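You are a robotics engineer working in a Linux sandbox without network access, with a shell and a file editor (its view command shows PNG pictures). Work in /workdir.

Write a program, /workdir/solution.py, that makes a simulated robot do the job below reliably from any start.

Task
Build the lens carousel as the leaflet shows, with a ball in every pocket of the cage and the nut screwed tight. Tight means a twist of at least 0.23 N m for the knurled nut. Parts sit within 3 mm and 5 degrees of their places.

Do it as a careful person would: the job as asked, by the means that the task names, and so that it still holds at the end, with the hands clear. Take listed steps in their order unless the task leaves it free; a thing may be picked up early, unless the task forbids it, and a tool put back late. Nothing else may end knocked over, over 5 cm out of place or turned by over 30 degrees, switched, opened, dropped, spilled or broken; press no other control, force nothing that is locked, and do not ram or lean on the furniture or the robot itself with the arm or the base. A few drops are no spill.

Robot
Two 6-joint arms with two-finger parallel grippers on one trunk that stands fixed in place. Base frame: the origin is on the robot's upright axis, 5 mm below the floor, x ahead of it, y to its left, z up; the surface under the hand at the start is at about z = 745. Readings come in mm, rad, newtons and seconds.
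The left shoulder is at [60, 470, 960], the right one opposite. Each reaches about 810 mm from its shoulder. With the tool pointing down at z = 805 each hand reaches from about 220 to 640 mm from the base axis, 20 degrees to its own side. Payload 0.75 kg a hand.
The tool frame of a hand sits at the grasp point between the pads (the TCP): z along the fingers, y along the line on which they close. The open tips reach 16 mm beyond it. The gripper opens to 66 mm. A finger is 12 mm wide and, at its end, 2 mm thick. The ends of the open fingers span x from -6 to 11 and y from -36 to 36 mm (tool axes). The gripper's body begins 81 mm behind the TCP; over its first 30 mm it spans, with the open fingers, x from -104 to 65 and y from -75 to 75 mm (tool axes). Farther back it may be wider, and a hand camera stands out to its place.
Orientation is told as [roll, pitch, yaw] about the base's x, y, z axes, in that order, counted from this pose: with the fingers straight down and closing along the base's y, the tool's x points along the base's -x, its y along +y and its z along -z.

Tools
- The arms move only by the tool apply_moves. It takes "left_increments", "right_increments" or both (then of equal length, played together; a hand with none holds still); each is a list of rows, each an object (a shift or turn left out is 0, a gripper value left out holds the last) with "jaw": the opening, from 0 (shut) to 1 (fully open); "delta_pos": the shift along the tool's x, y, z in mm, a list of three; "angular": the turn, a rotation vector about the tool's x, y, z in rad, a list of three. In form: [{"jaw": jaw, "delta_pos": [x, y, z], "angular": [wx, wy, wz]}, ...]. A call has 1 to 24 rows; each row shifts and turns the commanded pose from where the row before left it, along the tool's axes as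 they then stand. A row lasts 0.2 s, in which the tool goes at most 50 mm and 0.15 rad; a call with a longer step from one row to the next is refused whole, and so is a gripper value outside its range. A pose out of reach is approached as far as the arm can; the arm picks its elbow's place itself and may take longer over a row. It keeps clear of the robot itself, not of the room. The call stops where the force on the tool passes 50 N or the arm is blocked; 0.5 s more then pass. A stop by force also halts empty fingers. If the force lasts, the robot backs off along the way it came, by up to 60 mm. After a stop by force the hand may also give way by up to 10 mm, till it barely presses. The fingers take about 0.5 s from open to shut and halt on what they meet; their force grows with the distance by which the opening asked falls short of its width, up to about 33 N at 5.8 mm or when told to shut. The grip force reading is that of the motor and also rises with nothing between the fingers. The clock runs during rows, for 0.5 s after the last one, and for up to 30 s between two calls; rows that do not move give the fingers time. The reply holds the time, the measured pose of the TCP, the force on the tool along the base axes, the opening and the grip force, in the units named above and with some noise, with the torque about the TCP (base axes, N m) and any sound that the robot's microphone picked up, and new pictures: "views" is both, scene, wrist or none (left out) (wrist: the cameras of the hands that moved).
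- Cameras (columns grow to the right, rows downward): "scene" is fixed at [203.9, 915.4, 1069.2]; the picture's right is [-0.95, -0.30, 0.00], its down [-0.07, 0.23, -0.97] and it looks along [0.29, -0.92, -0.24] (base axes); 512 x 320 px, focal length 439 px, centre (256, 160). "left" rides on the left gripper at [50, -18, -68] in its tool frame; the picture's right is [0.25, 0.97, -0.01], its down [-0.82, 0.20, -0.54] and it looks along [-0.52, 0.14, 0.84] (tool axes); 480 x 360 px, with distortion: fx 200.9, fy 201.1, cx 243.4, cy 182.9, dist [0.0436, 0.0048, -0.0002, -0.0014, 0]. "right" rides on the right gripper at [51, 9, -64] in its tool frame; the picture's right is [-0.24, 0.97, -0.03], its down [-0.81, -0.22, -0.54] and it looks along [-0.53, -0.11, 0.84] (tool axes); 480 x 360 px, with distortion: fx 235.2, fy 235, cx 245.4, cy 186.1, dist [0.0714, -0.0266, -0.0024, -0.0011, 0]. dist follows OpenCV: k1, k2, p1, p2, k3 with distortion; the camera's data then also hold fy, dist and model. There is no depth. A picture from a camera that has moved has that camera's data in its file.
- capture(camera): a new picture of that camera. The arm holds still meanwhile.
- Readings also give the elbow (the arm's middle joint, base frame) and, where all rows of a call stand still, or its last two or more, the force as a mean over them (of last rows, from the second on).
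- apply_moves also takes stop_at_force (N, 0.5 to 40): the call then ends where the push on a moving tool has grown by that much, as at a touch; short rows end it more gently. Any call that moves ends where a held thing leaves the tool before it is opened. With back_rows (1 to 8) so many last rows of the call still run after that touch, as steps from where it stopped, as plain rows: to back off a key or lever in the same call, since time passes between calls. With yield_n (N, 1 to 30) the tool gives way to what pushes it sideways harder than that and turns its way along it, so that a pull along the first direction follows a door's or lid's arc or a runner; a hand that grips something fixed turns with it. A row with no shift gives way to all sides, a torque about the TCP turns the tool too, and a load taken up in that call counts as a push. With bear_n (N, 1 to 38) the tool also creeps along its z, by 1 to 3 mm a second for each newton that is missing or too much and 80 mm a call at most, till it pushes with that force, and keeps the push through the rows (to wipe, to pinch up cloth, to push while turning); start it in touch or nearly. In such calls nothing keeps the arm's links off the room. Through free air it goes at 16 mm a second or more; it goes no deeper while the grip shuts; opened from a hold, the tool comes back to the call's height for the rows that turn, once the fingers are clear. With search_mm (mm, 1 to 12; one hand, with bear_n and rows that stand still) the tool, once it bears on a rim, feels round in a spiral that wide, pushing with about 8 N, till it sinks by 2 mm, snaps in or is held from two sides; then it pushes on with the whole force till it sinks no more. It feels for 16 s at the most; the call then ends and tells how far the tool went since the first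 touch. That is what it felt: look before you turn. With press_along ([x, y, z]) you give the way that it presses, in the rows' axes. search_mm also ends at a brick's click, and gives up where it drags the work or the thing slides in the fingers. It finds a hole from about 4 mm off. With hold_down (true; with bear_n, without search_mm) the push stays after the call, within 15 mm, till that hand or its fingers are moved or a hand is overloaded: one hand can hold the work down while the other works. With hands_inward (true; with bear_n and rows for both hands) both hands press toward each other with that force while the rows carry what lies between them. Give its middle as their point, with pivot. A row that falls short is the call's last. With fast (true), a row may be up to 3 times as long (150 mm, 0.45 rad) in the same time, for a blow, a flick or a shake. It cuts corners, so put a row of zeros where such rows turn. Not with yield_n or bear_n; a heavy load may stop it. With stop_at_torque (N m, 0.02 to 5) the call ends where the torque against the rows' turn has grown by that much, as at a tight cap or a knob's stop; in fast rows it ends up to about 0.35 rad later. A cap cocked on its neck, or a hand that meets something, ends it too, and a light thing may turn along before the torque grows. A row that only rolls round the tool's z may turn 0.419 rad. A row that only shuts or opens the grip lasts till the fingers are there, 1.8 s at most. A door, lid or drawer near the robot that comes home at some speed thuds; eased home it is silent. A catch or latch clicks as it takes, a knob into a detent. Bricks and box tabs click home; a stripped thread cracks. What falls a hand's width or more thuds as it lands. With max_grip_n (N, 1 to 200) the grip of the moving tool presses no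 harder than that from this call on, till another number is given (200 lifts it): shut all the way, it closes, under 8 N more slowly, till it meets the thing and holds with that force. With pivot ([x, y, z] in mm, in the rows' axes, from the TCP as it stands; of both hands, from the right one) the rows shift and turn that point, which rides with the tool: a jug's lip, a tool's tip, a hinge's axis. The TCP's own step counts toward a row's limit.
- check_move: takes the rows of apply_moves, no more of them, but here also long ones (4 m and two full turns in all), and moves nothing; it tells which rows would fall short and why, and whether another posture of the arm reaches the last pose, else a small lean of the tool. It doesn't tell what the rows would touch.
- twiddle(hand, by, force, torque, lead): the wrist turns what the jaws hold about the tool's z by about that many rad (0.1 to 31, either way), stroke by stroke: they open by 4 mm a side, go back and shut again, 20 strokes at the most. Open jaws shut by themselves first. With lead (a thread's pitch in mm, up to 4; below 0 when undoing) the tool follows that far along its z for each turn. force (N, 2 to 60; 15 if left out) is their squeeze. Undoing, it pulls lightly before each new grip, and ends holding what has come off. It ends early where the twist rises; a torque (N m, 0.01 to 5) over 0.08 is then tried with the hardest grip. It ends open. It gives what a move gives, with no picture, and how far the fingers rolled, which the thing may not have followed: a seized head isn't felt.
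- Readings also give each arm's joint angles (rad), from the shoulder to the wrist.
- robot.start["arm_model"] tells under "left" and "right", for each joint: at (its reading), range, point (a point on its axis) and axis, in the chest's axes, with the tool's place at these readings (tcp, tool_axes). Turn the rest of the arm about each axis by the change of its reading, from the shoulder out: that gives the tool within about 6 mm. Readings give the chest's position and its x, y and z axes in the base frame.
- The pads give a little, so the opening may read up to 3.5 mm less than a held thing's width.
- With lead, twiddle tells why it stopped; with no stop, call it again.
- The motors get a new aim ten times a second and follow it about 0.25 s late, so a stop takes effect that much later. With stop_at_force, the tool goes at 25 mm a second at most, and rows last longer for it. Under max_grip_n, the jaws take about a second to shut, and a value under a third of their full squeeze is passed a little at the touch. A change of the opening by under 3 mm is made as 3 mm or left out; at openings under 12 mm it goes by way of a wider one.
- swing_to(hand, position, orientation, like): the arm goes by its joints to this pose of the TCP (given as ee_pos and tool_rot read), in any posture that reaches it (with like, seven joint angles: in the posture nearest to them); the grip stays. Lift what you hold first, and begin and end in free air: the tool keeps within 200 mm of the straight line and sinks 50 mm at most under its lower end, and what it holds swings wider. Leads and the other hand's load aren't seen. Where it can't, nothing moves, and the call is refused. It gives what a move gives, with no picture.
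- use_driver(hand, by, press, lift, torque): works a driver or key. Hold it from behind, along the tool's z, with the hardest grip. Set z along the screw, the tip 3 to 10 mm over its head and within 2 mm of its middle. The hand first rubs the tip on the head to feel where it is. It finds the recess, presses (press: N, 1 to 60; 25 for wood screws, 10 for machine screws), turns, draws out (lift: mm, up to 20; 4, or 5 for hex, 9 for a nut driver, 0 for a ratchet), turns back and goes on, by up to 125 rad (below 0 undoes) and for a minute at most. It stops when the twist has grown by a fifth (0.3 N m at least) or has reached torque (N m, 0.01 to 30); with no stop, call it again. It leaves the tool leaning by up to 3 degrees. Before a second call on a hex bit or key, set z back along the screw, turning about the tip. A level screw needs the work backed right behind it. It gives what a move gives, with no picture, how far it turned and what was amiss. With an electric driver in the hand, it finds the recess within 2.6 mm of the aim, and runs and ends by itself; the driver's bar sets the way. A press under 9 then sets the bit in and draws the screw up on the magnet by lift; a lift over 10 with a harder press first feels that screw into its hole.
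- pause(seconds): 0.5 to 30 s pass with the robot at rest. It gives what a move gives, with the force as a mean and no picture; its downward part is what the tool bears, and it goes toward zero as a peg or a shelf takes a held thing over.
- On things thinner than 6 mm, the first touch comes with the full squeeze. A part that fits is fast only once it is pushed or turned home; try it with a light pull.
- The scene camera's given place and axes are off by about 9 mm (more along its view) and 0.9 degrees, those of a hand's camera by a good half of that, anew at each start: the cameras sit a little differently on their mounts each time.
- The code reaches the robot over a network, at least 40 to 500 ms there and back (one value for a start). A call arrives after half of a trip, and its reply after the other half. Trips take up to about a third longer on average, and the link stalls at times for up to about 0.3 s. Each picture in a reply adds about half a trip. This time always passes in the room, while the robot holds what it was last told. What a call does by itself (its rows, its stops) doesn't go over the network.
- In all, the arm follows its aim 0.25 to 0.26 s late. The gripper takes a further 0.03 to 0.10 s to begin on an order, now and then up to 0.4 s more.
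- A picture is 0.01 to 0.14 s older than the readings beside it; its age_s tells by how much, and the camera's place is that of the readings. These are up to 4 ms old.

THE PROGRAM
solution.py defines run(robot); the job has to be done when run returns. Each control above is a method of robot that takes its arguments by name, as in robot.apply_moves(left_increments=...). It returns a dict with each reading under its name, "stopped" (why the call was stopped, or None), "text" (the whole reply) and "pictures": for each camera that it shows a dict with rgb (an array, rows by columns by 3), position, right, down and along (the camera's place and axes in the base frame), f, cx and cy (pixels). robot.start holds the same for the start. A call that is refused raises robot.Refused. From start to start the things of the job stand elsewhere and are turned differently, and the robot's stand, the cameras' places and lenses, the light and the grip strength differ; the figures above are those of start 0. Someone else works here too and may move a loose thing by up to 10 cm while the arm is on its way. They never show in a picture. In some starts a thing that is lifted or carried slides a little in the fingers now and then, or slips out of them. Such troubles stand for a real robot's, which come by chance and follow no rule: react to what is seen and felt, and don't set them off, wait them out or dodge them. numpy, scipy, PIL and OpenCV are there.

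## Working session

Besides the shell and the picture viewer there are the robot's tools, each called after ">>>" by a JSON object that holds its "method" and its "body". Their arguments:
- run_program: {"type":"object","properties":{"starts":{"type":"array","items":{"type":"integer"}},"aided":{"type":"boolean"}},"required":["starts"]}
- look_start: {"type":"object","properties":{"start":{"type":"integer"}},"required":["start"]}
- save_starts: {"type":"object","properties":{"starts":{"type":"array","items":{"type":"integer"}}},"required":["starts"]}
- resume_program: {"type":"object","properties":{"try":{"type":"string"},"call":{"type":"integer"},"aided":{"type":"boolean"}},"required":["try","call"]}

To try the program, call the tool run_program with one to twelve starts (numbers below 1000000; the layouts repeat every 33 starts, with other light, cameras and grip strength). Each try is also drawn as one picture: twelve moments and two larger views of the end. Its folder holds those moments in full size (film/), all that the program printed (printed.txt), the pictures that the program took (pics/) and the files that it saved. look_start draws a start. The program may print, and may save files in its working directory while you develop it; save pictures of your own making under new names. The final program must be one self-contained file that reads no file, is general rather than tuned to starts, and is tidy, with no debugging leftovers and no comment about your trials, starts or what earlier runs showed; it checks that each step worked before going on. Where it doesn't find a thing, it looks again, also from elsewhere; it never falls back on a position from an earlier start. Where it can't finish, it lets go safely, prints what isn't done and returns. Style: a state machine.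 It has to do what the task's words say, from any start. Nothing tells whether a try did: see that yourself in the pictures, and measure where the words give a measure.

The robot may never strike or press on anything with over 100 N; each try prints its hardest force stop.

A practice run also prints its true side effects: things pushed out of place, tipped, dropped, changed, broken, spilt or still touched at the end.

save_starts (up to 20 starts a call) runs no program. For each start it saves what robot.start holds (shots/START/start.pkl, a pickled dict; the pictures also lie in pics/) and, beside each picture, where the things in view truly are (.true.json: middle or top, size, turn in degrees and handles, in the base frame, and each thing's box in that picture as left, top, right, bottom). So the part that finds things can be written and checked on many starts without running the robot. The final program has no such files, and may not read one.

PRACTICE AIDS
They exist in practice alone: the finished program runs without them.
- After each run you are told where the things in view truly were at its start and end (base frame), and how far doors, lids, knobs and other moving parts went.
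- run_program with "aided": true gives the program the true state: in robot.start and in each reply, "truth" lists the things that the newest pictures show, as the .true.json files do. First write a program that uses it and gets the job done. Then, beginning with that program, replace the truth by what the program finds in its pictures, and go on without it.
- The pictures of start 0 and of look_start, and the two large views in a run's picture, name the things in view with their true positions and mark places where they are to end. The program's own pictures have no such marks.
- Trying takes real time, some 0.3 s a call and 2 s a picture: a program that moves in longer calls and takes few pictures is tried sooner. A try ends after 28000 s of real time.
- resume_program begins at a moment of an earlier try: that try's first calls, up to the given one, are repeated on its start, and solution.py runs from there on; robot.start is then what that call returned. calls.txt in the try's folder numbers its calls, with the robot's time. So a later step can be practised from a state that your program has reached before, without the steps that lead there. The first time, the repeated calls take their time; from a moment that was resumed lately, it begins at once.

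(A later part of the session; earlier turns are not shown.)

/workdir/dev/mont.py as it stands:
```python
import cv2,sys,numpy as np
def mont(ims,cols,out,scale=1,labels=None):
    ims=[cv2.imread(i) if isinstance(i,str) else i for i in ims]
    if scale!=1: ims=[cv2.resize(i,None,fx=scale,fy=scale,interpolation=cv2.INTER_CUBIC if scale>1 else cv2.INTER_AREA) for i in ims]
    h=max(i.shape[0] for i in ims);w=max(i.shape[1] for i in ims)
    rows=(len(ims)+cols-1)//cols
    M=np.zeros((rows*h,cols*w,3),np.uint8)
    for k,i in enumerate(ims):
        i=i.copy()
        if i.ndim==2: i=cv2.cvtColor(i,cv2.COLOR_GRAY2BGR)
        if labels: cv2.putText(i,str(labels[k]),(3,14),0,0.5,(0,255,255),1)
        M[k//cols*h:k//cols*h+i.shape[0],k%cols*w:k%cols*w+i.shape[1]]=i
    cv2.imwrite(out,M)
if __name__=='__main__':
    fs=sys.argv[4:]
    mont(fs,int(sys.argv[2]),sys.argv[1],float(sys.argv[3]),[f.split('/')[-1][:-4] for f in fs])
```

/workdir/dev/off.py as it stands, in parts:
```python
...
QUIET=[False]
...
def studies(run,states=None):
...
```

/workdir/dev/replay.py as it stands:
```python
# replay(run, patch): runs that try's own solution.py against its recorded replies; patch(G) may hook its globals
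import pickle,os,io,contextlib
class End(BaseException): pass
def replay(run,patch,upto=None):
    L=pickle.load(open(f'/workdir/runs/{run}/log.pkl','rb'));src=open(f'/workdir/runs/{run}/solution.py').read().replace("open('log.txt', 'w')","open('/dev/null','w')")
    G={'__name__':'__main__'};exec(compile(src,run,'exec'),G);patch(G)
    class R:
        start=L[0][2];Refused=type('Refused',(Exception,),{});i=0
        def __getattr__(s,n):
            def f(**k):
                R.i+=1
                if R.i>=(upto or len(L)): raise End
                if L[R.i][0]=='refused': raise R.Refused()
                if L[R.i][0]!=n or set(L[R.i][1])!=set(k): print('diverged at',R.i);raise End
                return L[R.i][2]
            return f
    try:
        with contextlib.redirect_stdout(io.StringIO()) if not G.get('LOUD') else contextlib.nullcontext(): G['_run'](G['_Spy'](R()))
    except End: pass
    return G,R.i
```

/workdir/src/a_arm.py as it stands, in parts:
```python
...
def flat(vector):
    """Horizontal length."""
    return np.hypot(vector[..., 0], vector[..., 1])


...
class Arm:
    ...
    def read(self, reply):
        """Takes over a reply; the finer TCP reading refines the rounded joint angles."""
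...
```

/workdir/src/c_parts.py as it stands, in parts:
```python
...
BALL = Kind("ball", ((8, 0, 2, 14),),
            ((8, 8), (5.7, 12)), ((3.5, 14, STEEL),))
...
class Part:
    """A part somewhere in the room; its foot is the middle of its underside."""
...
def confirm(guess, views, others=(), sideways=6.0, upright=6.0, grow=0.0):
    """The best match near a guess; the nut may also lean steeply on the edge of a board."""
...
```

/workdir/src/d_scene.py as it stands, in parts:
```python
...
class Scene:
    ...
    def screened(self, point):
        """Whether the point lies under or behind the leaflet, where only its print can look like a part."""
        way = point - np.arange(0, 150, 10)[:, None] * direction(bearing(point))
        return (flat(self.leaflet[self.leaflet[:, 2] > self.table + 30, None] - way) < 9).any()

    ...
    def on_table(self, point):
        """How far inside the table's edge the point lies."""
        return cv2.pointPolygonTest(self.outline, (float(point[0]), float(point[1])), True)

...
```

View /workdir/runs/027_start84/film.png

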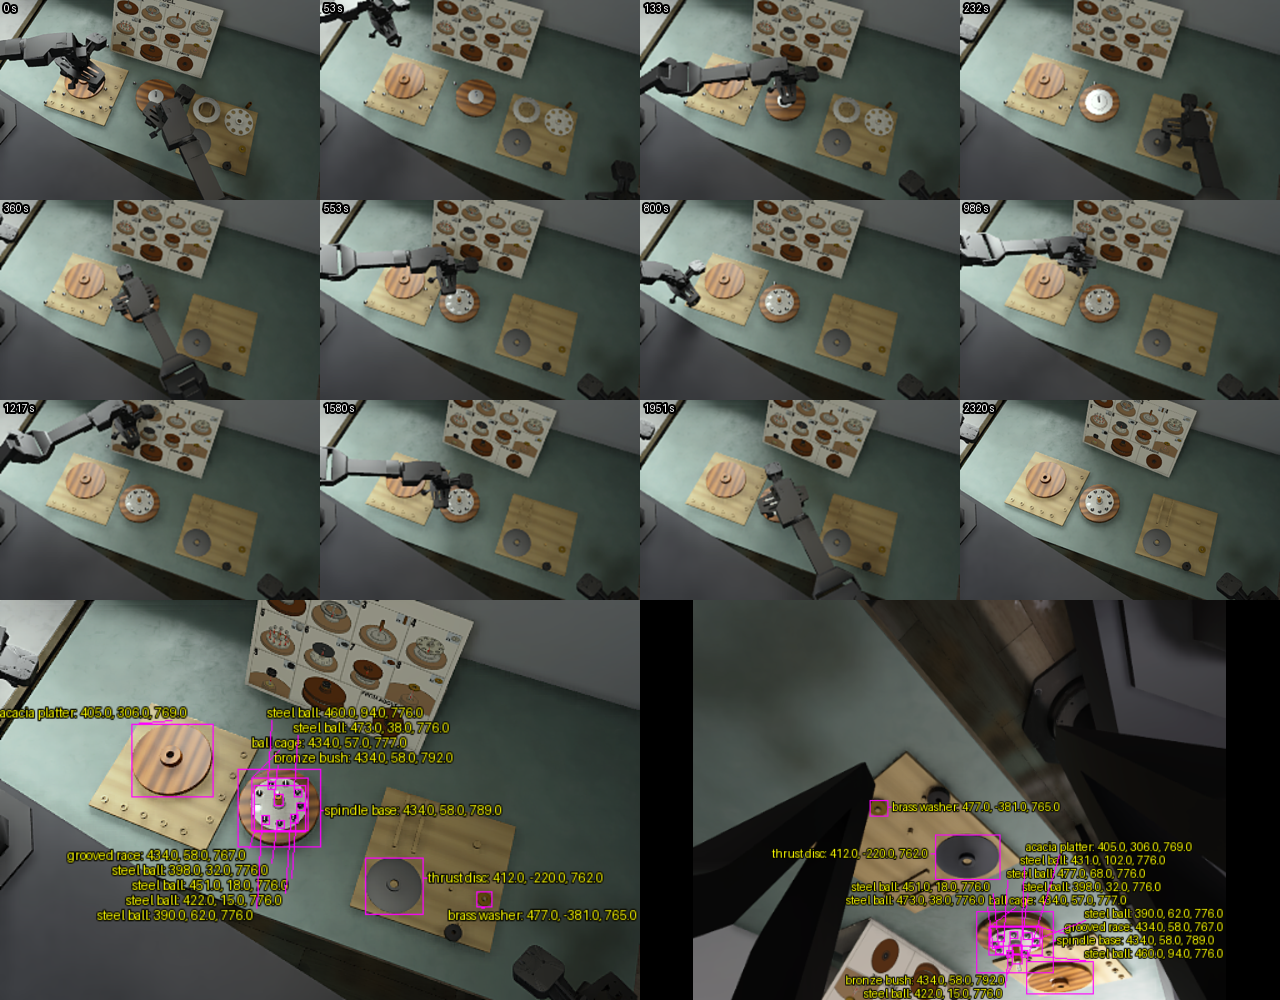

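```bash
cd /workdir && grep -n "search \[5[0-9][0-9]\|search \[6[0-9][0-9]\|TROUBLE\|close ball \[5[5-9]\|close ball \[6" runs/027_start84/log.txt | cut -c1-240; cat dev/seq.py; cat dev/off.py; cat dev/dump.py
```

```text
47:!! TROUBLE stopped in row 8 (left hand): the held thing left the tool; the commanded pose is now the measured one 
650:  search [567.1 252.  758.1] [([496.0, 189.0, 744.0], 0.19)] [(590, 329, 756, 158, 145), (477, 68, 776, 8, 9), (431, 102, 776, 110, 69)]
665:!! TROUBLE the fingers do not get down beside the ball 
699:!! TROUBLE the fingers do not get down beside the ball 
740:  search [557.3 177.7 758.1] [([464.0, 154.0, 771.0], 0.16)] [(590, 329, 756, 158, 145), (477, 68, 776, 8, 9), (431, 102, 776, 110, 69)]
766:  search [557.3 317.7 758.1] [] [(590, 329, 756, 158, 145), (477, 68, 776, 8, 9), (431, 102, 776, 110, 69)]
783:  search [557.3  37.7 758.1] [] [(590, 329, 756, 158, 145), (477, 68, 776, 8, 9), (431, 102, 776, 110, 69)]
801:  search [667.3 177.7 758.1] [([583.0, 243.0, 771.0], 0.17)] [(590, 329, 756, 158, 145), (477, 68, 776, 8, 9), (431, 102, 776, 110, 69)]
807:  close ball [589.1 239.1 779.3] d [ 6.4 -3.8  8. ] 0.0 0.0 lead 0.17 [(590, 329, 756, 158, 145)]
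824:  search [667.3  37.7 758.1] [([621.0, 132.0, 747.0], 0.22)] [(590, 329, 756, 158, 145), (477, 68, 776, 8, 9), (431, 102, 776, 110, 69)]
830:  close ball [624.5 139.9 740.9] d [ 3.6  7.8 -6.2] 0.0 0.04 lead 0.22 [(477, 68, 776, 8, 9)]
838:  search [667.3 317.7 758.1] [] [(590, 329, 756, 158, 145), (477, 68, 776, 8, 9), (431, 102, 776, 110, 69)]
874:  search [557.3 457.7 758.1] [] [(460, 94, 776, 153, 102), (390, 62, 776, 5, 110), (477, 68, 776, 8, 9)]
947:  search [557.3 177.7 757.3] [([501.0, 187.0, 740.0], 0.23)] [(390, 62, 776, 5, 110), (590, 329, 756, 158, 145), (477, 68, 776, 8, 9)]
970:!! TROUBLE the base is not to be seen 
997:!! TROUBLE the fingers do not get down beside the ball 
1016:  search [501.5 185.4 757.9] [] [(693, 301, 756, 115, 64), (477, 68, 776, 8, 9), (431, 102, 776, 110, 69)]
1032:  search [611.5 185.4 757.9] [] [(460, 94, 776, 153, 103), (390, 62, 776, 4, 110), (477, 68, 776, 8, 9)]
1037:  search [501.5  45.4 757.9] [] [(390, 62, 776, 4, 110), (477, 68, 776, 8, 9), (431, 102, 776, 110, 69)]
1042:  search [501.5 325.4 757.9] [] [(390, 62, 776, 4, 110), (693, 301, 756, 115, 64), (477, 68, 776, 8, 9)]
1057:  search [611.5  45.4 757.9] [] [(460, 94, 776, 153, 103), (390, 62, 776, 4, 110), (477, 68, 776, 8, 9)]
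1064:  search [611.5 325.4 757.9] [] [(390, 62, 776, 4, 110), (693, 301, 756, 115, 64), (477, 68, 776, 8, 9)]
1119:  search [501.5 -94.6 757.9] [([408.0, 11.0, 771.0], 0.26)] [(390, 62, 776, 4, 110), (693, 301, 756, 115, 64), (477, 68, 776, 8, 9)]
1137:  search [501.5 465.4 758.4] [] [(460, 94, 776, 153, 103), (390, 62, 776, 4, 110), (477, 68, 776, 8, 9)]
1155:  search [611.5 -94.6 758.4] [] [(390, 62, 776, 4, 110), (693, 301, 756, 115, 64), (477, 68, 776, 8, 9)]
1161:  search [611.5 465.4 758.4] [] [(460, 94, 776, 153, 103), (390, 62, 776, 4, 110), (477, 68, 776, 8, 9)]
1205:  search [501.5 605.4 758.4] [] [(460, 94, 776, 153, 103), (390, 62, 776, 4, 110), (477, 68, 776, 8, 9)]
1239:  search [611.5 605.4 758.4] [] [(460, 94, 776, 153, 103), (390, 62, 776, 4, 110), (477, 68, 776, 8, 9)]
1302:  search [501.5 185.4 757.9] [([501.0, 184.0, 742.0], 0.16)] [(390, 62, 776, 4, 110), (477, 68, 776, 8, 9), (431, 102, 776, 110, 69)]
1317:!! TROUBLE the fingers do not get down beside the ball 
1341:!! TROUBLE the fingers do not get down beside the ball 
1376:  search [608.7 186.1 758.1] [] [(460, 94, 776, 153, 103), (390, 62, 776, 4, 110), (477, 68, 776, 8, 9)]
1407:  search [608.7  46.1 758.1] [] [(460, 94, 776, 153, 103), (390, 62, 776, 4, 110), (477, 68, 776, 8, 9)]
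1414:  search [608.7 326.1 758.1] [] [(390, 62, 776, 4, 110), (693, 301, 756, 115, 64), (477, 68, 776, 8, 9)]
1460:!! TROUBLE stopped in row 1 (left hand): the force on the tool passed its limit at 54 N (the readings are from after the stop); the commanded pose is now the measured one 
# seq.py run a b names...: truth of things at each picture between calls a and b; montage of these pictures in tmp/m.png
import sys,pickle,numpy as np
sys.path.insert(0,'/workdir/dev');from mont import mont
L=pickle.load(open(f'/workdir/runs/{sys.argv[1]}/log.pkl','rb'));ims=[];lab=[]
for i in range(int(sys.argv[2]),min(len(L),int(sys.argv[3]))):
    o=L[i][2]
    for h,p in (o.get('pictures') or {}).items():
        ims.append(p['rgb'][:,:,::-1]);lab.append(i)
        if sys.argv[4:]: print(i,h[0],[(*map(int,t['centre']),t['tilt'],int(t['yaw'])) for t in o.get('truth') or [] if any(t['name'].endswith(n) for n in sys.argv[4:])])
n=len(ims);mont(ims,3 if n<=6 else 4,'/workdir/tmp/m.png',1 if n<=3 else .8 if n<=6 else .62,lab)
# offline harness: exec the sources, rebuild views from a log.pkl
import glob,pickle,types,sys,time
import numpy as np
sys.path.insert(0,'/workdir/dev')
from mont import mont
np.set_printoptions(precision=1,suppress=True,linewidth=220)
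QUIET=[False]
def log(*a):
    if not QUIET[0]: print(*[round(float(x),2) if isinstance(x,(float,np.floating)) else x for x in a])
def truth(n): return ''
for _f in sorted(glob.glob('/workdir/src/[a-m]_*.py')): exec(compile(open(_f).read(),_f,'exec'))
def load(path,upto=None):
    L=pickle.load(open(f'/workdir/runs/{path}/log.pkl','rb'));rb=types.SimpleNamespace(start=L[0][2])
    arms=[Arm(rb,'right'),Arm(rb,'left')];cams={a.side:Camera(a) for a in arms};V=[];T={}
    for i,(n,k,o) in enumerate(L):
        if 'left_ee_pos' in o: last=o
        for h,p in (o.get('pictures') or {}).items():
            if h in cams:
                cams[h].arm.read(last);v=View(cams[h],p);v.call=i;v.truth=o.get('truth') or [];V.append(v)
                if len(V)<=22:
                  for t in v.truth:
                    nm=t['name'].split()[-1];c=np.r_[t['centre'][:2],t['foot_top_z'][0] if nm!='ball' and t['tilt']<2 else t['centre'][2]-t['size'][2]/2,t['tilt'],t['yaw'],t['size'][0]]
                    if all(flat(c-d)>5 for d in T.setdefault(nm,[])): T[nm].append(c)
        if upto and len(V)>=upto: break
    return arms,cams,V,T
def calib(arms,cams,V):
    for c in cams.values(): c.fit_mount([v for v in V if v.camera is c])
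    for v in V: v.update()
    return calibrate(arms,V)
def unview(d):
    v=View.__new__(View);v.camera=Camera.__new__(Camera);vars(v.camera).update(d["cam"]);v.camera.acuity=d["cam"].get("acuity",0.3*(d["cam"].get("sharpness",.58)/.58)**1.5*(v.camera.focus[0]/220)**2.3);vars(v).update(d);v.colour=cv2.GaussianBlur(d["rgb"].astype(np.float32),(0,0),0.7)+25;return v
def unpart(t): return Part({k.name:k for k in GRIPS}[t[0]],*t[1:])
def studies(run,states=None):
    K={k.name:k for k in GRIPS}
    for d in pickle.load(open(f'/workdir/tmp/st_{run}.pkl','rb')):
        if states and d['state'] not in states: continue
        s=Scene.__new__(Scene);vars(s).update(d['scene']);s.base=unpart(s.base);s.stack=[K[n] for n in s.stack];s.loose=[unpart(p) for p in s.loose];s.tried=[]
        V=[unview(v) for v in d['views']]
        for v in V: v.clear=v.camera.clear_pixels(v.opening)
        T={}
        for v in V:
            for t in v.truth:
                nm=t['name'].split()[-1];c=np.r_[t['centre'][:2],t['foot_top_z'][0] if nm!='ball' and t['tilt']<2 else t['centre'][2]-t['size'][2]/2,t['tilt'],t['yaw'],t['size'][0]]
                if all(flat(c-e)>5 for e in T.setdefault(nm,[])): T[nm].append(c)
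        yield types.SimpleNamespace(state=d['state'],point=d['point'],views=V,scene=s,T=T,run=run)
# dump.py runs... -> tmp/st_<run>.pkl : every study (and the first survey) with its views, scene state and truth; load with off.studies(run)
exec(open('/workdir/dev/replay.py').read())
import sys,numpy as np
def pt(p): return (p.kind.name,p.foot,p.size,p.axes,p.score)
for run in sys.argv[1:]:
    D=[]
    def patch(G):
        def vw(v): c=v.camera;return dict(rgb=v.rgb,eye=v.eye,axes=v.axes,opening=v.opening,level=v.level,call=v.call,truth=v.truth,side=c.arm.side,cam={k:x for k,x in vars(c).items() if k!='arm'})
        def sc(s): return dict(base=pt(s.base),size=s.size,leaflet=s.leaflet,outline=s.outline,stack=[k.name for k in s.stack],loose=[pt(p) for p in s.loose],cage_axes=s.cage_axes,filled=s.filled.copy())
        vi=G['View'].__init__
        def ni(s,*a): vi(s,*a);s.call=len(G['_CALLS'])-1;s.truth=G['_T'].get('t',[])
        G['View'].__init__=ni
        old=G['Hand'].study
        def new(s,point,distance,*a):
            v=old(s,point,distance,*a);f=sys._getframe(1);f=f.f_back if f.f_code.co_name=='study_stack' else f
            D.append(dict(state=f.f_code.co_name,point=point,views=[vw(x) for x in v],scene=sc(s.scene)));return v
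        G['Hand'].study=new
        fl=G['Scene'].find_loose
        def nf(s,top): fl(s,top);D.append(dict(state='survey',point=None,views=[vw(x) for x in top.views],scene=sc(s)))
        G['Scene'].find_loose=nf
    print(run,replay(run,patch)[1],len(D),flush=True);pickle.dump(D,open(f'/workdir/tmp/st_{run}.pkl','wb'))
```

```bash
cd /workdir && cat dev/replay.py | head -60; sed -n 760,767p runs/027_start84/log.txt | cut -c1-200; sed -n 832,839p runs/027_start84/log.txt | cut -c1-200;  sed -n 945,1017p runs/027_start84/log.txt | cut -c1-200
```

```text
# replay(run, patch): runs that try's own solution.py against its recorded replies; patch(G) may hook its globals
import pickle,os,io,contextlib
class End(BaseException): pass
def replay(run,patch,upto=None):
    L=pickle.load(open(f'/workdir/runs/{run}/log.pkl','rb'));src=open(f'/workdir/runs/{run}/solution.py').read().replace("open('log.txt', 'w')","open('/dev/null','w')")
    G={'__name__':'__main__'};exec(compile(src,run,'exec'),G);patch(G)
    class R:
        start=L[0][2];Refused=type('Refused',(Exception,),{});i=0
        def __getattr__(s,n):
            def f(**k):
                R.i+=1
                if R.i>=(upto or len(L)): raise End
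                if L[R.i][0]=='refused': raise R.Refused()
                if L[R.i][0]!=n or set(L[R.i][1])!=set(k): print('diverged at',R.i);raise End
                return L[R.i][2]
            return f
    try:
        with contextlib.redirect_stdout(io.StringIO()) if not G.get('LOUD') else contextlib.nullcontext(): G['_run'](G['_Spy'](R()))
    except End: pass
    return G,R.i
   mv l [316.5 363.3 854.8] e [ 0.4  0.6 -1.3] trim [ 0.2  2.3 -1. ] F [-2.7, 0.7, 0.8] 65.9
  search [337.3 317.7 758.1] [] [(590, 329, 756, 158, 145), (477, 68, 776, 8, 9), (431, 102, 776, 110, 69)]
== choose left ball 1119.9 636
== search left ball 1119.9 636
   mv l [510.1 300.8 854.8] e [-3.1  0.2 -2.1] trim [-0.1  1.9 -0.1] F [-4.3, 1.6, 0.0] 65.9
   mv l [527.7 358.1 854.8] e [ 1.6  1.2 -2.3] trim [2.1 1.7 1.4] F [4.6, -1.7, -0.5] 65.9
  search [557.3 317.7 758.1] [] [(590, 329, 756, 158, 145), (477, 68, 776, 8, 9), (431, 102, 776, 110, 69)]
== choose left ball 1128.5 640
== search left ball 1215.7 687
   mv l [584.1 191.7 893.2] e [ 0.  -1.3 -0.8] trim [-0.4 -1.2  6.3] F [0.5, -0.2, -2.5] 65.9
   mv l [574.5 310.  902.8] e [ 0.7 -0.8  1.5] trim [-0.4 -0.3  6.8] F [6.3, -2.4, 0.1] 65.9
   mv l [574.6 309.2 927.6] e [-0.6  0.3  0.3] trim [-0.9  0.3  5.8] F [0.7, 0.3, -1.9] 65.9
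   mv l [577.4 371.2 927.6] e [ 0.9  2.  -1. ] trim [-0.5  0.1  5.6] F [7.9, -0.9, -1.0] 65.9
   mv l [577.4 371.2 914.8] e [-0.6 -4.2  3.3] trim [-1.2 -1.4  6.3] F [1.0, 0.5, 0.7] 65.9
  search [667.3 317.7 758.1] [] [(590, 329, 756, 158, 145), (477, 68, 776, 8, 9), (431, 102, 776, 110, 69)]
== choose left ball 1225.7 694
   mv l [507.4 172.2 854. ] e [ 0.3  0.7 -2.8] trim [ 1.   0.6 -0.5] F [-4.2, 3.5, -0.3] 65.9
   mv l [537.9 223.9 854. ] e [ 1.4  1.6 -2.1] trim [0.8 0.1 1.5] F [5.8, -3.6, -0.7] 65.9
  search [557.3 177.7 757.3] [([501.0, 187.0, 740.0], 0.23)] [(390, 62, 776, 5, 110), (590, 329, 756, 158, 145), (477, 68, 776, 8, 9)]
== choose left ball 1444.5 794
  costs [inf, -0.02919638682823138]
== take left ball 1444.5 794
   mv l [504.1 220.3 790.3] e [-1.7 -1.6 -1.3] trim [-0.2 -1.   2.9] F [4.8, -2.0, -1.3] 65.9
   mv l [471.7 169.8 790.3] e [-1.7 -2.6  1.3] trim [1.  0.1 3.9] F [4.3, -4.0, -1.1] 65.9
  close ball [500.8 187.  744.9] d [-0.1  0.2  4.5] 0.0 0.29 lead 0.23 [(460, 94, 776, 153, 102)]
  plan 0.07 [ 62.9   0.  100. ]
   mv l [500.8 187.  790.3] e [0.3 0.  2. ] trim [2.2 1.9 2.9] F [-3.8, 3.5, 0.2] 24.8
   mv l [500.8 187.  775.3] e [ 1.3 -0.4  1.3] trim [2.  1.9 1.5] F [1.2, 0.0, 0.8] 24.8
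   mv l [500.8 187.  763.3] e [ 1.1 -0.4  1.1] trim [1.1 2.1 0.6] F [0.8, 0.2, 0.7] 24.8
   mv l [500.8 187.  748.9] e [ 1.  -0.6  4.4] trim [0.7 2.3 0.2] F [-1.1, 1.4, 13.9] 25.4
   mv l [500.8 187.  746.9] e [ 1.1 -0.6  6.4] trim [0.3 2.5 0.2] F [-5.6, 4.5, 15.8] 25.2
   mv l [500.8 187.  744.9] e [ 1.1 -0.7  8.4] trim [-0.2  2.7  0.2] F [-3.1, 1.5, 15.6] 25.4
   mv l [500.8 187.  753.8] e [ 0.8 -0.2 -0.3] trim [-0.6  3.   0.2] F [6.2, -3.4, 2.7] 24.4
  grip ball -1.89 e [0.  0.3 5. ]
   mv l [500.8 187.  778.9] e [-3.2  1.6 -8.5] trim [-0.6  3.   0.2] F [3.1, -1.8, -5.8] 13.7
  load ball [-0.8  0.8  0.1] at [-0.6  0.8  9.1] tilt 0.77 score 0.46 [497.5 189.6 761.3] [(398, 33, 776, 36, -152)]
== drop_in left ball 1468.0 809
   mv l [497.6 188.6 799.3] e [-2.3  1.  -3.9] trim [1.6 1.9 5.8] F [1.2, -0.1, -6.5] 14.1
   mv l [406.5  87.  808.9] e [ 7.8 11.3 -2.8] trim [3.2 1.1 8.5] F [2.6, -0.6, -5.4] 14.3
  load ball [ 0.1 -0.9 -0.9] at [-0.5 -0.1  8.2] tilt 1.21 score 0.49 [414.4  98.  797.9] [(398, 32, 776, 36, -152)]
  stack [437.1  56.7 748.3] moved [-0.6  0.3 -0. ] 0.38 [(434, 58, 748, 0, -48)]
!! TROUBLE the base is not to be seen 
== recover left ball 1474.5 812
   mv l [500.3 186.7 798.4] e [-3.1 -5.   6.4] trim [-2.3 -4.5 10.4] F [-4.2, 3.6, -3.2] 13.9
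   mv l [500.3 186.7 783.1] e [-2.2 -2.   2.6] trim [-0.1 -1.   6. ] F [-4.0, 2.6, -1.9] 13.7
   mv l [500.3 186.7 763.1] e [-0.9 -0.6  0.7] trim [1.4 0.4 4.2] F [-3.4, 3.3, -0.8] 13.4
   mv l [500.3 186.7 753.1] e [ 0.6 -0.4  4.5] trim [1.7 0.6 4. ] F [-1.1, 0.8, 6.1] 13.4 press 2
   mv l [500.9 186.8 848.3] e [ 0.5  0.3 -0.3] trim [1.7 0.6 4. ] F [0.6, -0.7, -1.8] 22.5
== inspect left ball 1486.4 818
   mv l [435.8 103.  863.6] e [-0.6 -1.1  1.2] trim [1.3 0.4 4.2] F [0.8, -0.8, -1.9] 65.9
   mv l [391.5  62.5 863.6] e [-0.4 -1.  -0.2] trim [1.7 1.1 3.4] F [1.8, -2.6, 0.9] 65.9
  stack [437.7  56.2 748.7] moved [-0.  -0.1  0.5] 0.74 [(434, 58, 748, 0, -48)]
  pockets 75* 100* 116* 11 103* 107* 110* 80* 77*
== fetch_base left ball 1495.0 823
== choose left ball 1495.0 823
  costs [inf, -0.029188585164997984]
== take left ball 1495.0 823
   mv l [484.  157.8 797.6] e [1.1 1.2 2. ] trim [2.  1.9 3.5] F [0.7, 0.0, 1.0] 65.9
   mv l [488.2 217.6 797.6] e [ 2.3  1.7 -0.3] trim [1.3 1.  2.1] F [5.1, -2.8, -1.4] 65.9
  close ball [501.5 185.4 744.7] d [ 0.1 -1.2 -4.6] 0.16 0.28 lead 0.49 [(460, 94, 776, 153, 103)]
  plan 0.08 [ 42.7   0.  100. ]
   mv l [501.5 185.4 790.7] e [-1.7 -1.4  1.3] trim [-0.3 -0.2  2.3] F [-4.3, 2.9, 1.2] 24.4
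   mv l [501.5 185.4 775.1] e [-0.1 -0.8  1.5] trim [0.9 0.8 1.4] F [1.3, 0.0, 1.1] 24.4
   mv l [501.5 185.4 763.1] e [ 0.3 -0.2 -0.9] trim [0.9 1.3 0.3] F [1.3, -0.8, 1.7] 24.4
   mv l [501.5 185.4 748.7] e [0.6 0.1 4.9] trim [0.8 1.4 0.6] F [-4.1, 2.1, 9.4] 24.6
   mv l [501.5 185.4 746.7] e [ 2.7 -1.3  7.1] trim [0.6 1.4 0.6] F [-5.5, 5.0, 10.6] 24.8
   mv l [501.5 185.4 744.7] e [ 3.3 -1.7  9.2] trim [-0.5  1.9  0.6] F [0.4, -0.1, 17.2] 24.8
   mv l [501.5 185.4 754.4] e [-2.8  0.7 -0.6] trim [-1.8  2.6  0.6] F [5.6, -2.5, -0.8] 24.1
!! TROUBLE the fingers do not get down beside the ball 
== recover left ball 1514.7 835
   mv l [498.  186.4 848.7] e [-3.3  2.6 -3.3] trim [-1.8  2.6  0.6] F [0.2, 0.0, -2.1] 36.3
== inspect left ball 1518.5 837
   mv l [435.8 102.8 864.1] e [-1.4 -0.5  0.9] trim [0.5 0.7 2.9] F [-2.9, 2.2, -0.7] 65.9
   mv l [391.5  62.4 864.1] e [-0.4 -2.1  1.4] trim [1.4 1.1 2.3] F [-2.6, 1.2, 1.2] 65.9
  stack [437.7  56.2 748.9] moved [-0.  -0.   0.2] 0.75 [(434, 58, 748, 0, -48)]
  pockets 96* 114* 108* 13 115* 102* 99* 90* 94*
== fetch_base left ball 1527.0 842
== choose left ball 1527.0 842
  costs [inf, -0.02918414767400041]
== take left ball 1527.0 842
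   mv l [467.8 184.6 792.9] e [1.6 1.  1. ] trim [1.7 2.6 1.3] F [0.1, -0.3, 1.2] 65.9
   mv l [520.5 213.3 792.9] e [-0.6  1.6 -0.8] trim [0.6 1.8 0.6] F [-4.2, 2.2, 0.7] 65.9
  close ball [500.2 183.7 743.6] d [-1.3 -1.7 -1.1] 0.16 0.13 lead 0.28 [(460, 94, 776, 153, 103)]
== choose left ball 1533.5 846
== search left ball 1533.5 846
   mv l [484.  232.4 854.6] e [-0.4 -1.1 -1.6] trim [1.  0.7 1.2] F [5.0, -2.7, -1.4] 65.9
   mv l [451.5 182.  854.6] e [-2.2 -0.8 -0.3] trim [1.3 1.5 2.3] F [3.9, -2.8, -1.5] 65.9
  search [501.5 185.4 757.9] [] [(693, 301, 756, 115, 64), (477, 68, 776, 8, 9), (431, 102, 776, 110, 69)]
== choose left ball 1539.8 850
```

```bash
cd /workdir && sed -n 1440,1470p runs/027_start84/log.txt | cut -c1-220; (OMP_NUM_THREADS=1 timeout 570 python dev/dump.py 027_start84 > tmp/dump84.txt 2>&1; cat tmp/dump84.txt | tail -3)
```

```text
   mv l [345.5 181.9 810.8] e [-0.5  0.2 -0.2] trim [ 1.9  0.2 -0.7] F [0.5, 0.0, 0.6] 65.9
  close ball [339.8 157.1 756.4] d [ 7.1  6.4 -6.1] 0.0 0.21 lead 0.3 [(431, 102, 776, 110, 69)]
== choose left ball 2239.4 1202
== search left ball 2239.4 1202
   mv l [228.6 323.2 854.8] e [ 2.4 -2.   4.4] trim [ 2.2  0.  -0.5] F [2.1, -0.6, -0.1] 65.9
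   mv l [261.6 373.3 854.8] e [-2.3  1.  -2.1] trim [ 0.5  1.5 -3.6] F [1.1, 0.3, 0.9] 65.9
  search [278.7 326.1 758.1] [([258.0, 361.0, 751.0], 0.32)] [(693, 301, 756, 115, 64), (477, 68, 776, 8, 9), (431, 102, 776, 110, 69)]
== choose left ball 2246.1 1206
  costs [inf, -0.02839422294648045]
== take left ball 2246.1 1206
   mv l [259.4 394.2 799.4] e [ 0.3 -1.9  0.8] trim [ 2.1  0.8 -2.1] F [0.2, -0.6, 1.8] 65.9
   mv l [230.4 341.7 799.4] e [ 0.7  0.5 -0.4] trim [ 1.9  2.1 -2.7] F [1.7, -1.3, -1.2] 65.9
  close ball [258.8 360.4 750.1] d [ 0.4 -0.2 -1.1] 0.0 0.27 lead 0.32 [(431, 102, 776, 110, 69)]
  plan 0.04 [ 29.6   0.  100. ]
   mv l [258.8 360.4 791.1] e [ 0.2 -1.   0.1] trim [ 1.4  1.8 -2.4] F [-2.1, -0.3, 1.1] 24.1
   mv l [258.8 360.4 780.5] e [0.3 0.  0.1] trim [ 1.3  2.5 -2.4] F [0.2, -0.7, 1.6] 24.1
   mv l [258.8 360.4 768.5] e [-0.1 -0.2 -0.3] trim [ 1.1  2.4 -2.5] F [0.4, -0.2, 1.7] 24.1
   mv l [258.8 360.4 754.1] e [-0.4 -0.2  2.2] trim [ 1.1  2.5 -2.4] F [-3.1, 1.4, 26.8] 24.4
   mv l [258.8 360.4 752.1] e [ 0.2 -0.3  4.1] trim [ 1.3  2.6 -2.4] F [-12.0, 4.9, 38.3] 25.2
   stop left stopped in row 1 (left hand): the force on the tool passed its limit at 54 N (the readings are from after the stop); the commanded pose is now the measured one
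!! TROUBLE stopped in row 1 (left hand): the force on the tool passed its limit at 54 N (the readings are from after the stop); the commanded pose is now the measured one 
== recover left ball 2264.3 1217
   mv l [260.4 358.9 849.1] e [ 0.5  3.4 -3.6] trim [ 1.2  2.7 -2.4] F [-0.2, -0.2, -3.6] 36.3
== inspect left ball 2268.1 1219
   mv l [435.6 103.  864.4] e [-2.1  4.4 -8.2] trim [0.8 0.4 0.2] F [-4.2, 5.0, 0.8] 65.9
   mv l [391.3  62.5 864.4] e [-0.9 -3.1 -3.9] trim [ 2.3 -2.7  5.8] F [1.3, -2.5, -1.3] 65.9
  stack [437.7  56.2 748.9] moved [ 0.1 -0.2 -0.2] 0.74 [(434, 58, 748, 0, -48)]
  pockets 99* 98* 131* 11 101* 120* 94* 105* 98*
== fetch_base left ball 2277.1 1224
== choose left ball 2277.1 1224
  costs [inf, -0.02834468491538152]
027_start84 1245 191
```

```bash
cd /workdir && python dev/seq.py 027_start84 794 822 && cp tmp/m.png tmp/m1.png && python dev/seq.py 027_start84 636 640
```

```text
(no output)
```

View /workdir/tmp/m1.png

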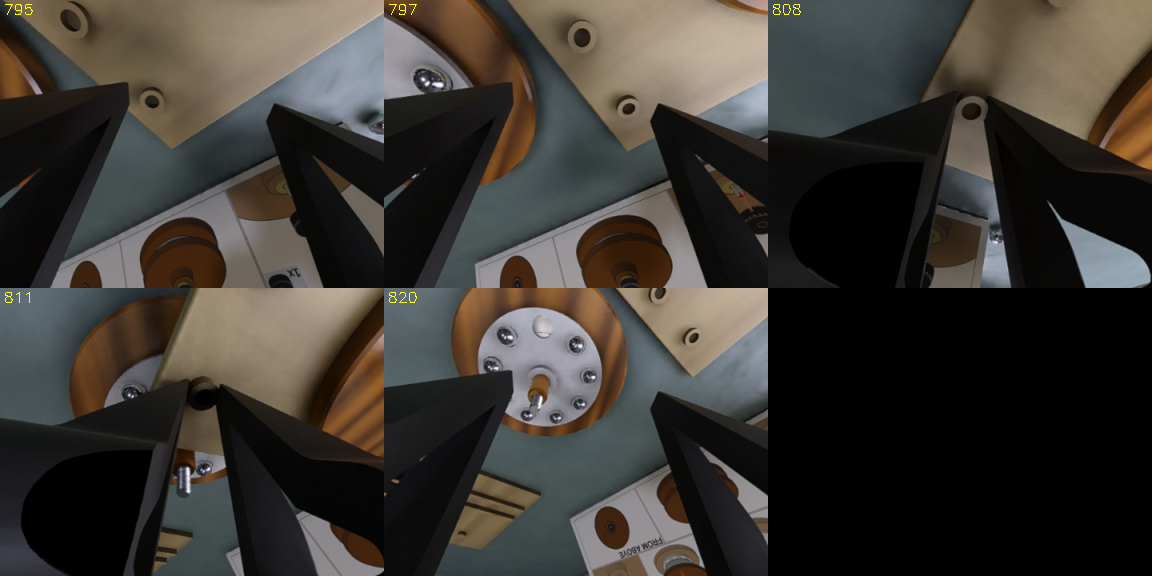

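View /workdir/tmp/m.png

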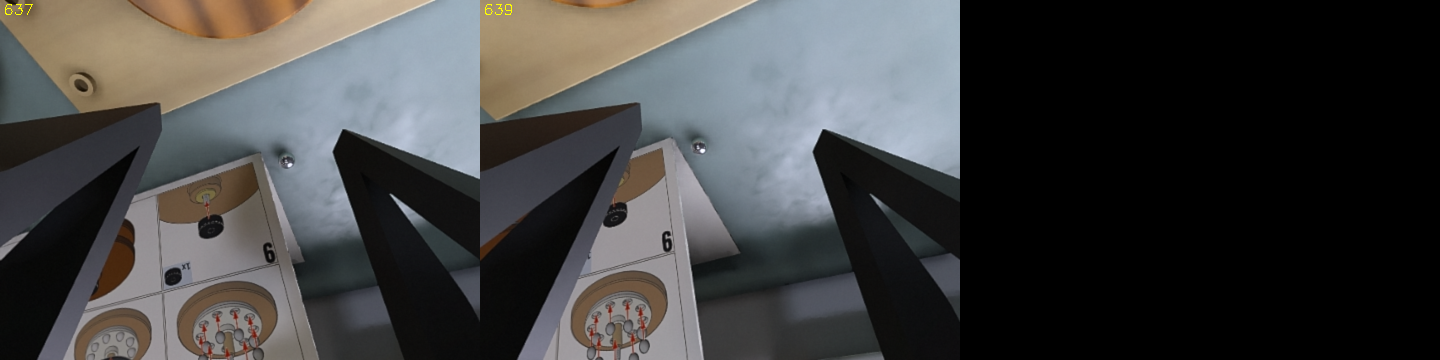

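```bash
cd /workdir && ls -la tmp/st_* | awk '{print $5/1e6, $9}'; df -h . | tail -1; ls runs | grep start | tr '\n' ' '; cat > tmp/t1.py <<'E'
exec(open('/workdir/dev/off.py').read())
QUIET[0]=True
for st in studies('027_start84',['search','survey']):
    if st.point is not None and flat(st.point-[590,329,0])>110: continue
    s=st.scene
    b=[t for t in st.T.get('ball',[]) if flat(t[:3]-s.base.foot)>100]
    if not b: continue
    t=max(b,key=lambda t:t[0])
    g=Part(BALL,np.r_[t[:2],s.table],s.size)
    p=confirm(g,st.views,[],9,6)
    print(st.state,st.point,t[:3],p.foot,round(p.score,2),'on',round(s.on_table(p.foot)),'screened',s.screened(p.foot))
L=s.leaflet;print(L[L[:,2]<s.table+5][[0,-1]],L[L[:,2]>s.table+270][[0,-1]]);print(st.T.keys())
E
OMP_NUM_THREADS=1 python tmp/t1.py
```

```text
94.8942 tmp/st_020_start33.pkl
136.51 tmp/st_020_start35.pkl
59.4461 tmp/st_020_start37.pkl
108.435 tmp/st_020_start44.pkl
190.781 tmp/st_020_start45.pkl
51.1086 tmp/st_021_start34.pkl
56.3028 tmp/st_021_start35.pkl
272.769 tmp/st_021_start36.pkl
95.9305 tmp/st_021_start37.pkl
188.723 tmp/st_021_start41.pkl
61.535 tmp/st_021_start45.pkl
95.9328 tmp/st_022_start33.pkl
57.3438 tmp/st_022_start36.pkl
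78.1921 tmp/st_022_start41.pkl
57.3647 tmp/st_022_start44.pkl
51.1054 tmp/st_022_start46.pkl
137.635 tmp/st_022_start47.pkl
50.0512 tmp/st_022_start48.pkl
273.106 tmp/st_022_start49.pkl
67.7872 tmp/st_022_start50.pkl
135.526 tmp/st_022_start51.pkl
62.5773 tmp/st_023_start49.pkl
49.0245 tmp/st_023_start52.pkl
52.1513 tmp/st_023_start53.pkl
63.6187 tmp/st_023_start54.pkl
53.1914 tmp/st_023_start55.pkl
57.3616 tmp/st_023_start57.pkl
242.847 tmp/st_024_start64.pkl
239.733 tmp/st_024_start65.pkl
224.153 tmp/st_027_start84.pkl
9e-06 tmp/st_nuts.pk
/dev/vda        252G   15G   67G  18% /
002_start1 004_start0 005_start1 005_start3 005_start4 006_start4 007_start4 008_start4 009_start4 010_start4 011_start4 012_start4 013_start4 014_start4 015_start33 015_start34 015_start35 015_start36 015_start37 015_start38 015_start39 015_start40 015_start41 015_start42 015_start43 015_start44 016_start35 017_start35 018_start4 019_start33 019_start35 019_start37 019_start44 020_start33 020_start35 020_start37 020_start41 020_start44 020_start45 021_start33 021_start34 021_start35 021_start36 021_start37 021_start41 021_start44 021_start45 022_start33 022_start36 022_start41 022_start44 022_start46 022_start47 022_start48 022_start49 022_start50 022_start51 023_start49 023_start52 023_start53 023_start54 023_start55 023_start56 023_start57 023_start58 023_start59 023_start60 023_start61 023_start62 024_start63 024_start64 024_start65 024_start66 024_start67 024_start68 024_start69 024_start70 024_start71 024_start72 025_start64 025_start65 027_start64 027_start65 027_start82 027_start83 027_start84 027_start87 027_start90 027_start92 027_start97 027_start98 survey None [590. 329. 748.] [591.4 329.4 741.1] 0.14 on 217 screened True
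search [567.1 252.  758.1] [590. 329. 748.] [592.9 330.2 743.2] 0.47 on 216 screened True
search [557.3 317.7 758.1] [590. 329. 748.] [592.1 329.9 744.7] 0.37 on 216 screened True
search [667.3 317.7 758.1] [590. 329. 748.] [592.9 329.2 743.8] 0.4 on 215 screened True
survey None [590. 329. 748.] [592.2 330.1 743.6] 0.21 on 216 screened True
search [501.5 325.4 757.9] [693. 301. 748.] [684.  300.3 742.3] 0.04 on 124 screened True
search [611.5 325.4 757.9] [693. 301. 748.] [685.1 299.3 741.8] 0.07 on 123 screened True
survey None [693. 301. 748.] [695.  302.8 745.3] 0.06 on 113 screened True
search [498.7 326.1 758.1] [693. 301. 748.] [701.5 300.7 742.4] 0.06 on 107 screened True
search [608.7 326.1 758.1] [693. 301. 748.] [695.8 301.3 744.1] 0.25 on 113 screened True
[[ 678.1 -135.3  748.1]
 [ 572.   332.9  748.1]] [[ 837.4  -99.2 1024.1]
 [ 731.4  369.  1024.1]]
dict_keys(['base', 'race', 'bush', 'cage', 'ball', 'disc', 'platter', 'washer'])
```

```bash
cd /workdir && cat src/b_cam.py
```

```text
# ---------------------------------------------------------------- cameras

# Corners of a finger in the tool frame, with y counted outward from its pad.
FINGER = np.array([(7.63, 2.16, 16), (7.63, 0, 16), (-2.05, 0, 16), (14.9, 17.8, -20), (-15.1, 3.57, -20),
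                   (-2, 2, 16), (15, 3.5, -20), (-15, 18, -20), (-29, 7, -58), (24, 32, -45), (24, 6, -45)])
# Stretches of its silhouette: two corners, and the shares of the way between them that are used.
FINGER_EDGES = [(3, 0, np.linspace(0, 0.92, 20)), (1, 2, np.linspace(0.2, 0.8, 8)),
                (2, 4, np.linspace(0.05, 1, 20))]
# Log red, green and blue to brightness, redness and yellowness.
TONES = np.array([[1 / 3, 1 / 3, 1 / 3], [1.2, -1.2, 0], [0.6, 0.6, -1.2]], np.float32)


def sample(image, pixels):
    """Interpolated image values at an array of pixel positions."""
    count = pixels.size // 2
    grid = np.zeros((count // 512 + 1, 512, 2), np.float32)
    grid.reshape(-1, 2)[:count] = pixels.reshape(-1, 2)
    values = cv2.remap(image, grid, None, cv2.INTER_LINEAR, borderMode=cv2.BORDER_REPLICATE)
    return values.reshape((-1,) + image.shape[2:])[:count].reshape(pixels.shape[:-1] + image.shape[2:])


def normals(pixels, ahead):
    """Unit normals of a picture curve, from its points and points a little farther along."""
    along = ahead - pixels
    along /= np.linalg.norm(along, axis=-1, keepdims=True) + 1e-9
    return np.stack([-along[..., 1], along[..., 0]], -1)


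class Camera:
    """A hand's camera: its lens and where it sits in the tool frame."""

    def __init__(self, arm):
        self.arm = arm
        picture = arm.robot.start["pictures"][arm.side]
        self.focus = np.array([picture["f"], picture.get("fy", picture["f"])])
        self.centre = np.array([picture["cx"], picture["cy"]])
        self.distortion = np.array(picture.get("dist", np.zeros(5)), float)
        self.size = picture["rgb"].shape[:2]
        self.acuity = 0.3  # the fine contrast with which it shows a polished ball
        tool = Rotation.from_euler("xyz", arm.reading("tool_rot")).as_matrix() @ FINGERS_DOWN
        self.place = tool.T @ (np.array(picture["position"]) - arm.reading("ee_pos"))
        self.axes = tool.T @ turn(turn_vector(np.array([picture[k] for k in ("right", "down", "along")]).T))

    def pixels(self, points):
        """Where points given in the camera's own frame appear."""
        depth = np.maximum(points[..., 2], 1.0)
        x, y = points[..., 0] / depth, points[..., 1] / depth
        r = np.minimum(x * x + y * y, 2.6)
        k1, k2, p1, p2, k3 = self.distortion
        gain = 1 + r * (k1 + r * (k2 + r * k3))
        bent = [x * gain + 2 * p1 * x * y + p2 * (r + 2 * x * x), y * gain + p1 * (r + 2 * y * y) + 2 * p2 * x * y]
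        return np.stack(bent, -1) * self.focus + self.centre

    def rays(self, pixels):
        lens = np.array([[self.focus[0], 0, self.centre[0]], [0, self.focus[1], self.centre[1]], [0, 0, 1]])
        straight = cv2.undistortPoints(np.array(pixels, float).reshape(-1, 1, 2), lens, self.distortion)
        rays = np.c_[straight[:, 0], np.ones(len(straight))]
        return rays / np.linalg.norm(rays, axis=1, keepdims=True)

    def clear_pixels(self, opening):
        """1 where the picture shows the room, 0 on the fingers and at the border."""
        mask = np.ones(self.size, np.uint8)
        for side in (-1, 1):
            corners = (FINGER + [0, opening / 2, 0]) * [1, side, 1]
            pixels = self.pixels((corners - self.place) @ self.axes)
            cv2.fillConvexPoly(mask, cv2.convexHull(pixels.astype(np.int32)), 0)
        return cv2.erode(mask, np.ones((9, 9)), borderType=cv2.BORDER_CONSTANT, borderValue=0)

    def fit_mount(self, views):
        """Measures the camera's place and its sharpness on the outline of the open fingers."""
        grey = np.mean([view.colour.mean(2) for view in views], 0)
        opening = np.mean([view.opening for view in views])
        points, ahead = [], []
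        for side in (-1, 1):
            corners = (FINGER + [0, opening / 2, 0]) * [1, side, 1]
            for a, b, shares in FINGER_EDGES:
                points.append(corners[a] + np.outer(shares, corners[b] - corners[a]))
                ahead.append(points[-1] + 0.01 * side * (corners[b] - corners[a]))
        points, ahead = np.vstack(points), np.vstack(ahead)

        def seen(x, what=points):
            return self.pixels((what - self.place - x[:3]) @ turn(x[3:] / 100) @ self.axes)

        tips = points[:, 2] > 4
        normal = normals(seen(np.zeros(6)), seen(np.zeros(6), ahead))
        shifts = lattice(*[np.arange(-28.0, 28.1)] * 3)
        votes = np.zeros(len(shifts))
        for point, outward in zip(points[tips], normal[tips]):
            pixels = self.pixels((point - self.place - shifts) @ self.axes)
            votes += np.clip(np.log(sample(grey, pixels + 2 * outward) / sample(grey, pixels - 2 * outward)), -0.3, 0.4)
        x = np.r_[shifts[votes.argmax()], 0, 0, 0]
        for reach in (8, 5, 3, 2, 1.5, 1.5):
            pixels, offsets = seen(x), np.arange(-reach, reach + 0.01, 0.25)
            line = pixels[:, None] + normal[:, None] * offsets[:, None]
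            rise = sample(grey, line + 0.7 * normal[:, None]) - sample(grey, line - 0.7 * normal[:, None])
            crest = np.clip(rise - 0.7 * rise.max(1, keepdims=True), 0, None) + 1e-9
            edges = pixels + normal * (crest @ offsets / crest.sum(1))[:, None]
            inside = ((pixels > 3) & (pixels < np.array(self.size[::-1]) - 4)).all(1)
            weight = np.clip(rise.max(1) / 15, 0, 1) ** 2 * inside
            for _ in range(3):
                x = robust_step(lambda y: ((seen(y) - edges) * normal).sum(1), x, weight, reach / 5,
                                np.repeat([0.05, 2.5], 3))
        log('mount', self.arm.side, x, np.median(abs(((seen(x) - edges) * normal).sum(1))), weight.mean())  #D
        near, far = (sample(grey, seen(x) + d * normal) - sample(grey, seen(x) - d * normal) for d in (0.7, 4))
        sharpness = np.clip(np.percentile((near / np.maximum(far, 1))[inside], 70), 0.35, 0.7)
        self.acuity = 0.3 * (sharpness / 0.6) ** 1.5 * (self.focus[0] / 220) ** 2.3
        self.place, self.axes = self.place + x[:3], turn(x[3:] / 100) @ self.axes

    def look(self):
        """Lets the hand come to rest and takes a picture."""
        self.arm.play([{}], views="wrist")
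        pictures = self.arm.reply.get("pictures") or {}
        if self.arm.side not in pictures:
            pictures = self.arm.robot.capture(camera=self.arm.side)["pictures"]
        return View(self, pictures[self.arm.side])


class View:
    """A hand camera's picture with the joint readings that it was taken at."""

    def __init__(self, camera, picture):
        self.camera, self.q, self.opening = camera, camera.arm.q, camera.arm.opening
        self.rgb = picture["rgb"]  #D
        self.colour = cv2.GaussianBlur(picture["rgb"].astype(np.float32), (0, 0), 0.7) + 25
        self.update()

    def locate(self):
        tip, axes = self.camera.arm.pose(self.q)
        self.eye, self.axes = tip + axes @ (self.camera.place - TIP), axes @ self.camera.axes

    def update(self):
        self.locate()
        self.clear = self.camera.clear_pixels(self.opening)
        self.level = np.median(self.colour[self.clear > 0].mean(1))

    def pixels(self, points):
        return self.camera.pixels((points - self.eye) @ self.axes)

    def tones(self, pixels):
        return np.log(sample(self.colour, pixels) / self.level) @ TONES.T

    def features(self):
        """Rays (camera frame) and descriptors of the picture's distinct spots."""
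        grey = np.clip((np.log(self.colour).mean(2) - 3.3) * 108, 0, 255).astype(np.uint8)
        spots, descriptors = cv2.SIFT_create(500, contrastThreshold=0.015).detectAndCompute(
            grey, cv2.erode(self.clear, np.ones((9, 9))))
        if len(spots) < 2:
            return np.zeros((0, 3)), np.zeros((0, 128))
        return self.camera.rays([s.pt for s in spots]), np.sqrt(descriptors / descriptors.sum(1, keepdims=True))


def matching_rays(views):
    """Spots that two views share: the two views' indices and the two rays."""
    features = [view.features() for view in views]
    pairs, rays = [], []
    for i, (rays_i, marks_i) in enumerate(features):
        for j, (rays_j, marks_j) in enumerate(features[:i]):
            if not len(rays_i) or not len(rays_j):
                continue
            distance = 1 - marks_i @ marks_j.T
            best, nearest = distance.argmin(1), np.sort(distance, 1)[:, :2]
            good = (nearest[:, 0] < 0.55 * nearest[:, 1]) & (distance.argmin(0)[best] == np.arange(len(best)))
            pairs += [(i, j)] * good.sum()
            rays += list(zip(rays_i[good], rays_j[best[good]]))
    return np.array(pairs), np.array(rays)


def calibrate(arms, views):
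    """Finds the arms' joint offsets and shifts at which the rays of shared spots meet; returns those spots."""
    pairs, rays = matching_rays(views)
    if len(pairs) < 60:
        raise Trouble("the pictures have too little in common to calibrate the arms")

    def sight_lines(x):
        for arm, error in zip(arms, x.reshape(len(arms), -1)):
            arm.error = error
        for view in views:
            view.locate()
        axes = np.array([view.axes for view in views])[pairs]
        return np.array([view.eye for view in views])[pairs], np.einsum("nkij,nkj->nki", axes, rays)

    def misses(x):
        eyes, lines = sight_lines(x)
        across = np.cross((eyes[:, 1] - eyes[:, 0])[:, None], lines)
        return (across[:, 0] * lines[:, 1]).sum(1) / np.sqrt((across ** 2).sum((1, 2)) + 1)

    x = np.concatenate([arm.error for arm in arms])
    spread = np.tile([1.5, 1.5, 1.5, 5, 5, 5, 5, 5, 3], len(arms))
    for width in np.geomspace(0.06, 0.002, 24):
        x = robust_step(misses, x, 0.3, width, spread ** -2.0)
    met = abs(misses(x)) < 0.003
    same = np.array([v.camera.arm.sign for v in views])[pairs].sum(1)  #D
    log('calib', x, [(int((same == k).sum()), int(met[same == k].sum())) for k in (-2, 0, 2)], np.median(abs(misses(x))[met]) * 1e3)  #D
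    eyes, lines = sight_lines(x)
    met &= (lines[:, 0] * lines[:, 1]).sum(1) < 0.99
    off_line = np.eye(3) - lines[met, :, :, None] * lines[met, :, None, :]
    spots = np.linalg.solve(off_line.sum(1), (off_line @ eyes[met, :, :, None]).sum(1))[..., 0]
    company = cKDTree(spots).query_ball_point(spots, 6.0, return_length=True)
    return spots[company >= 4]
```

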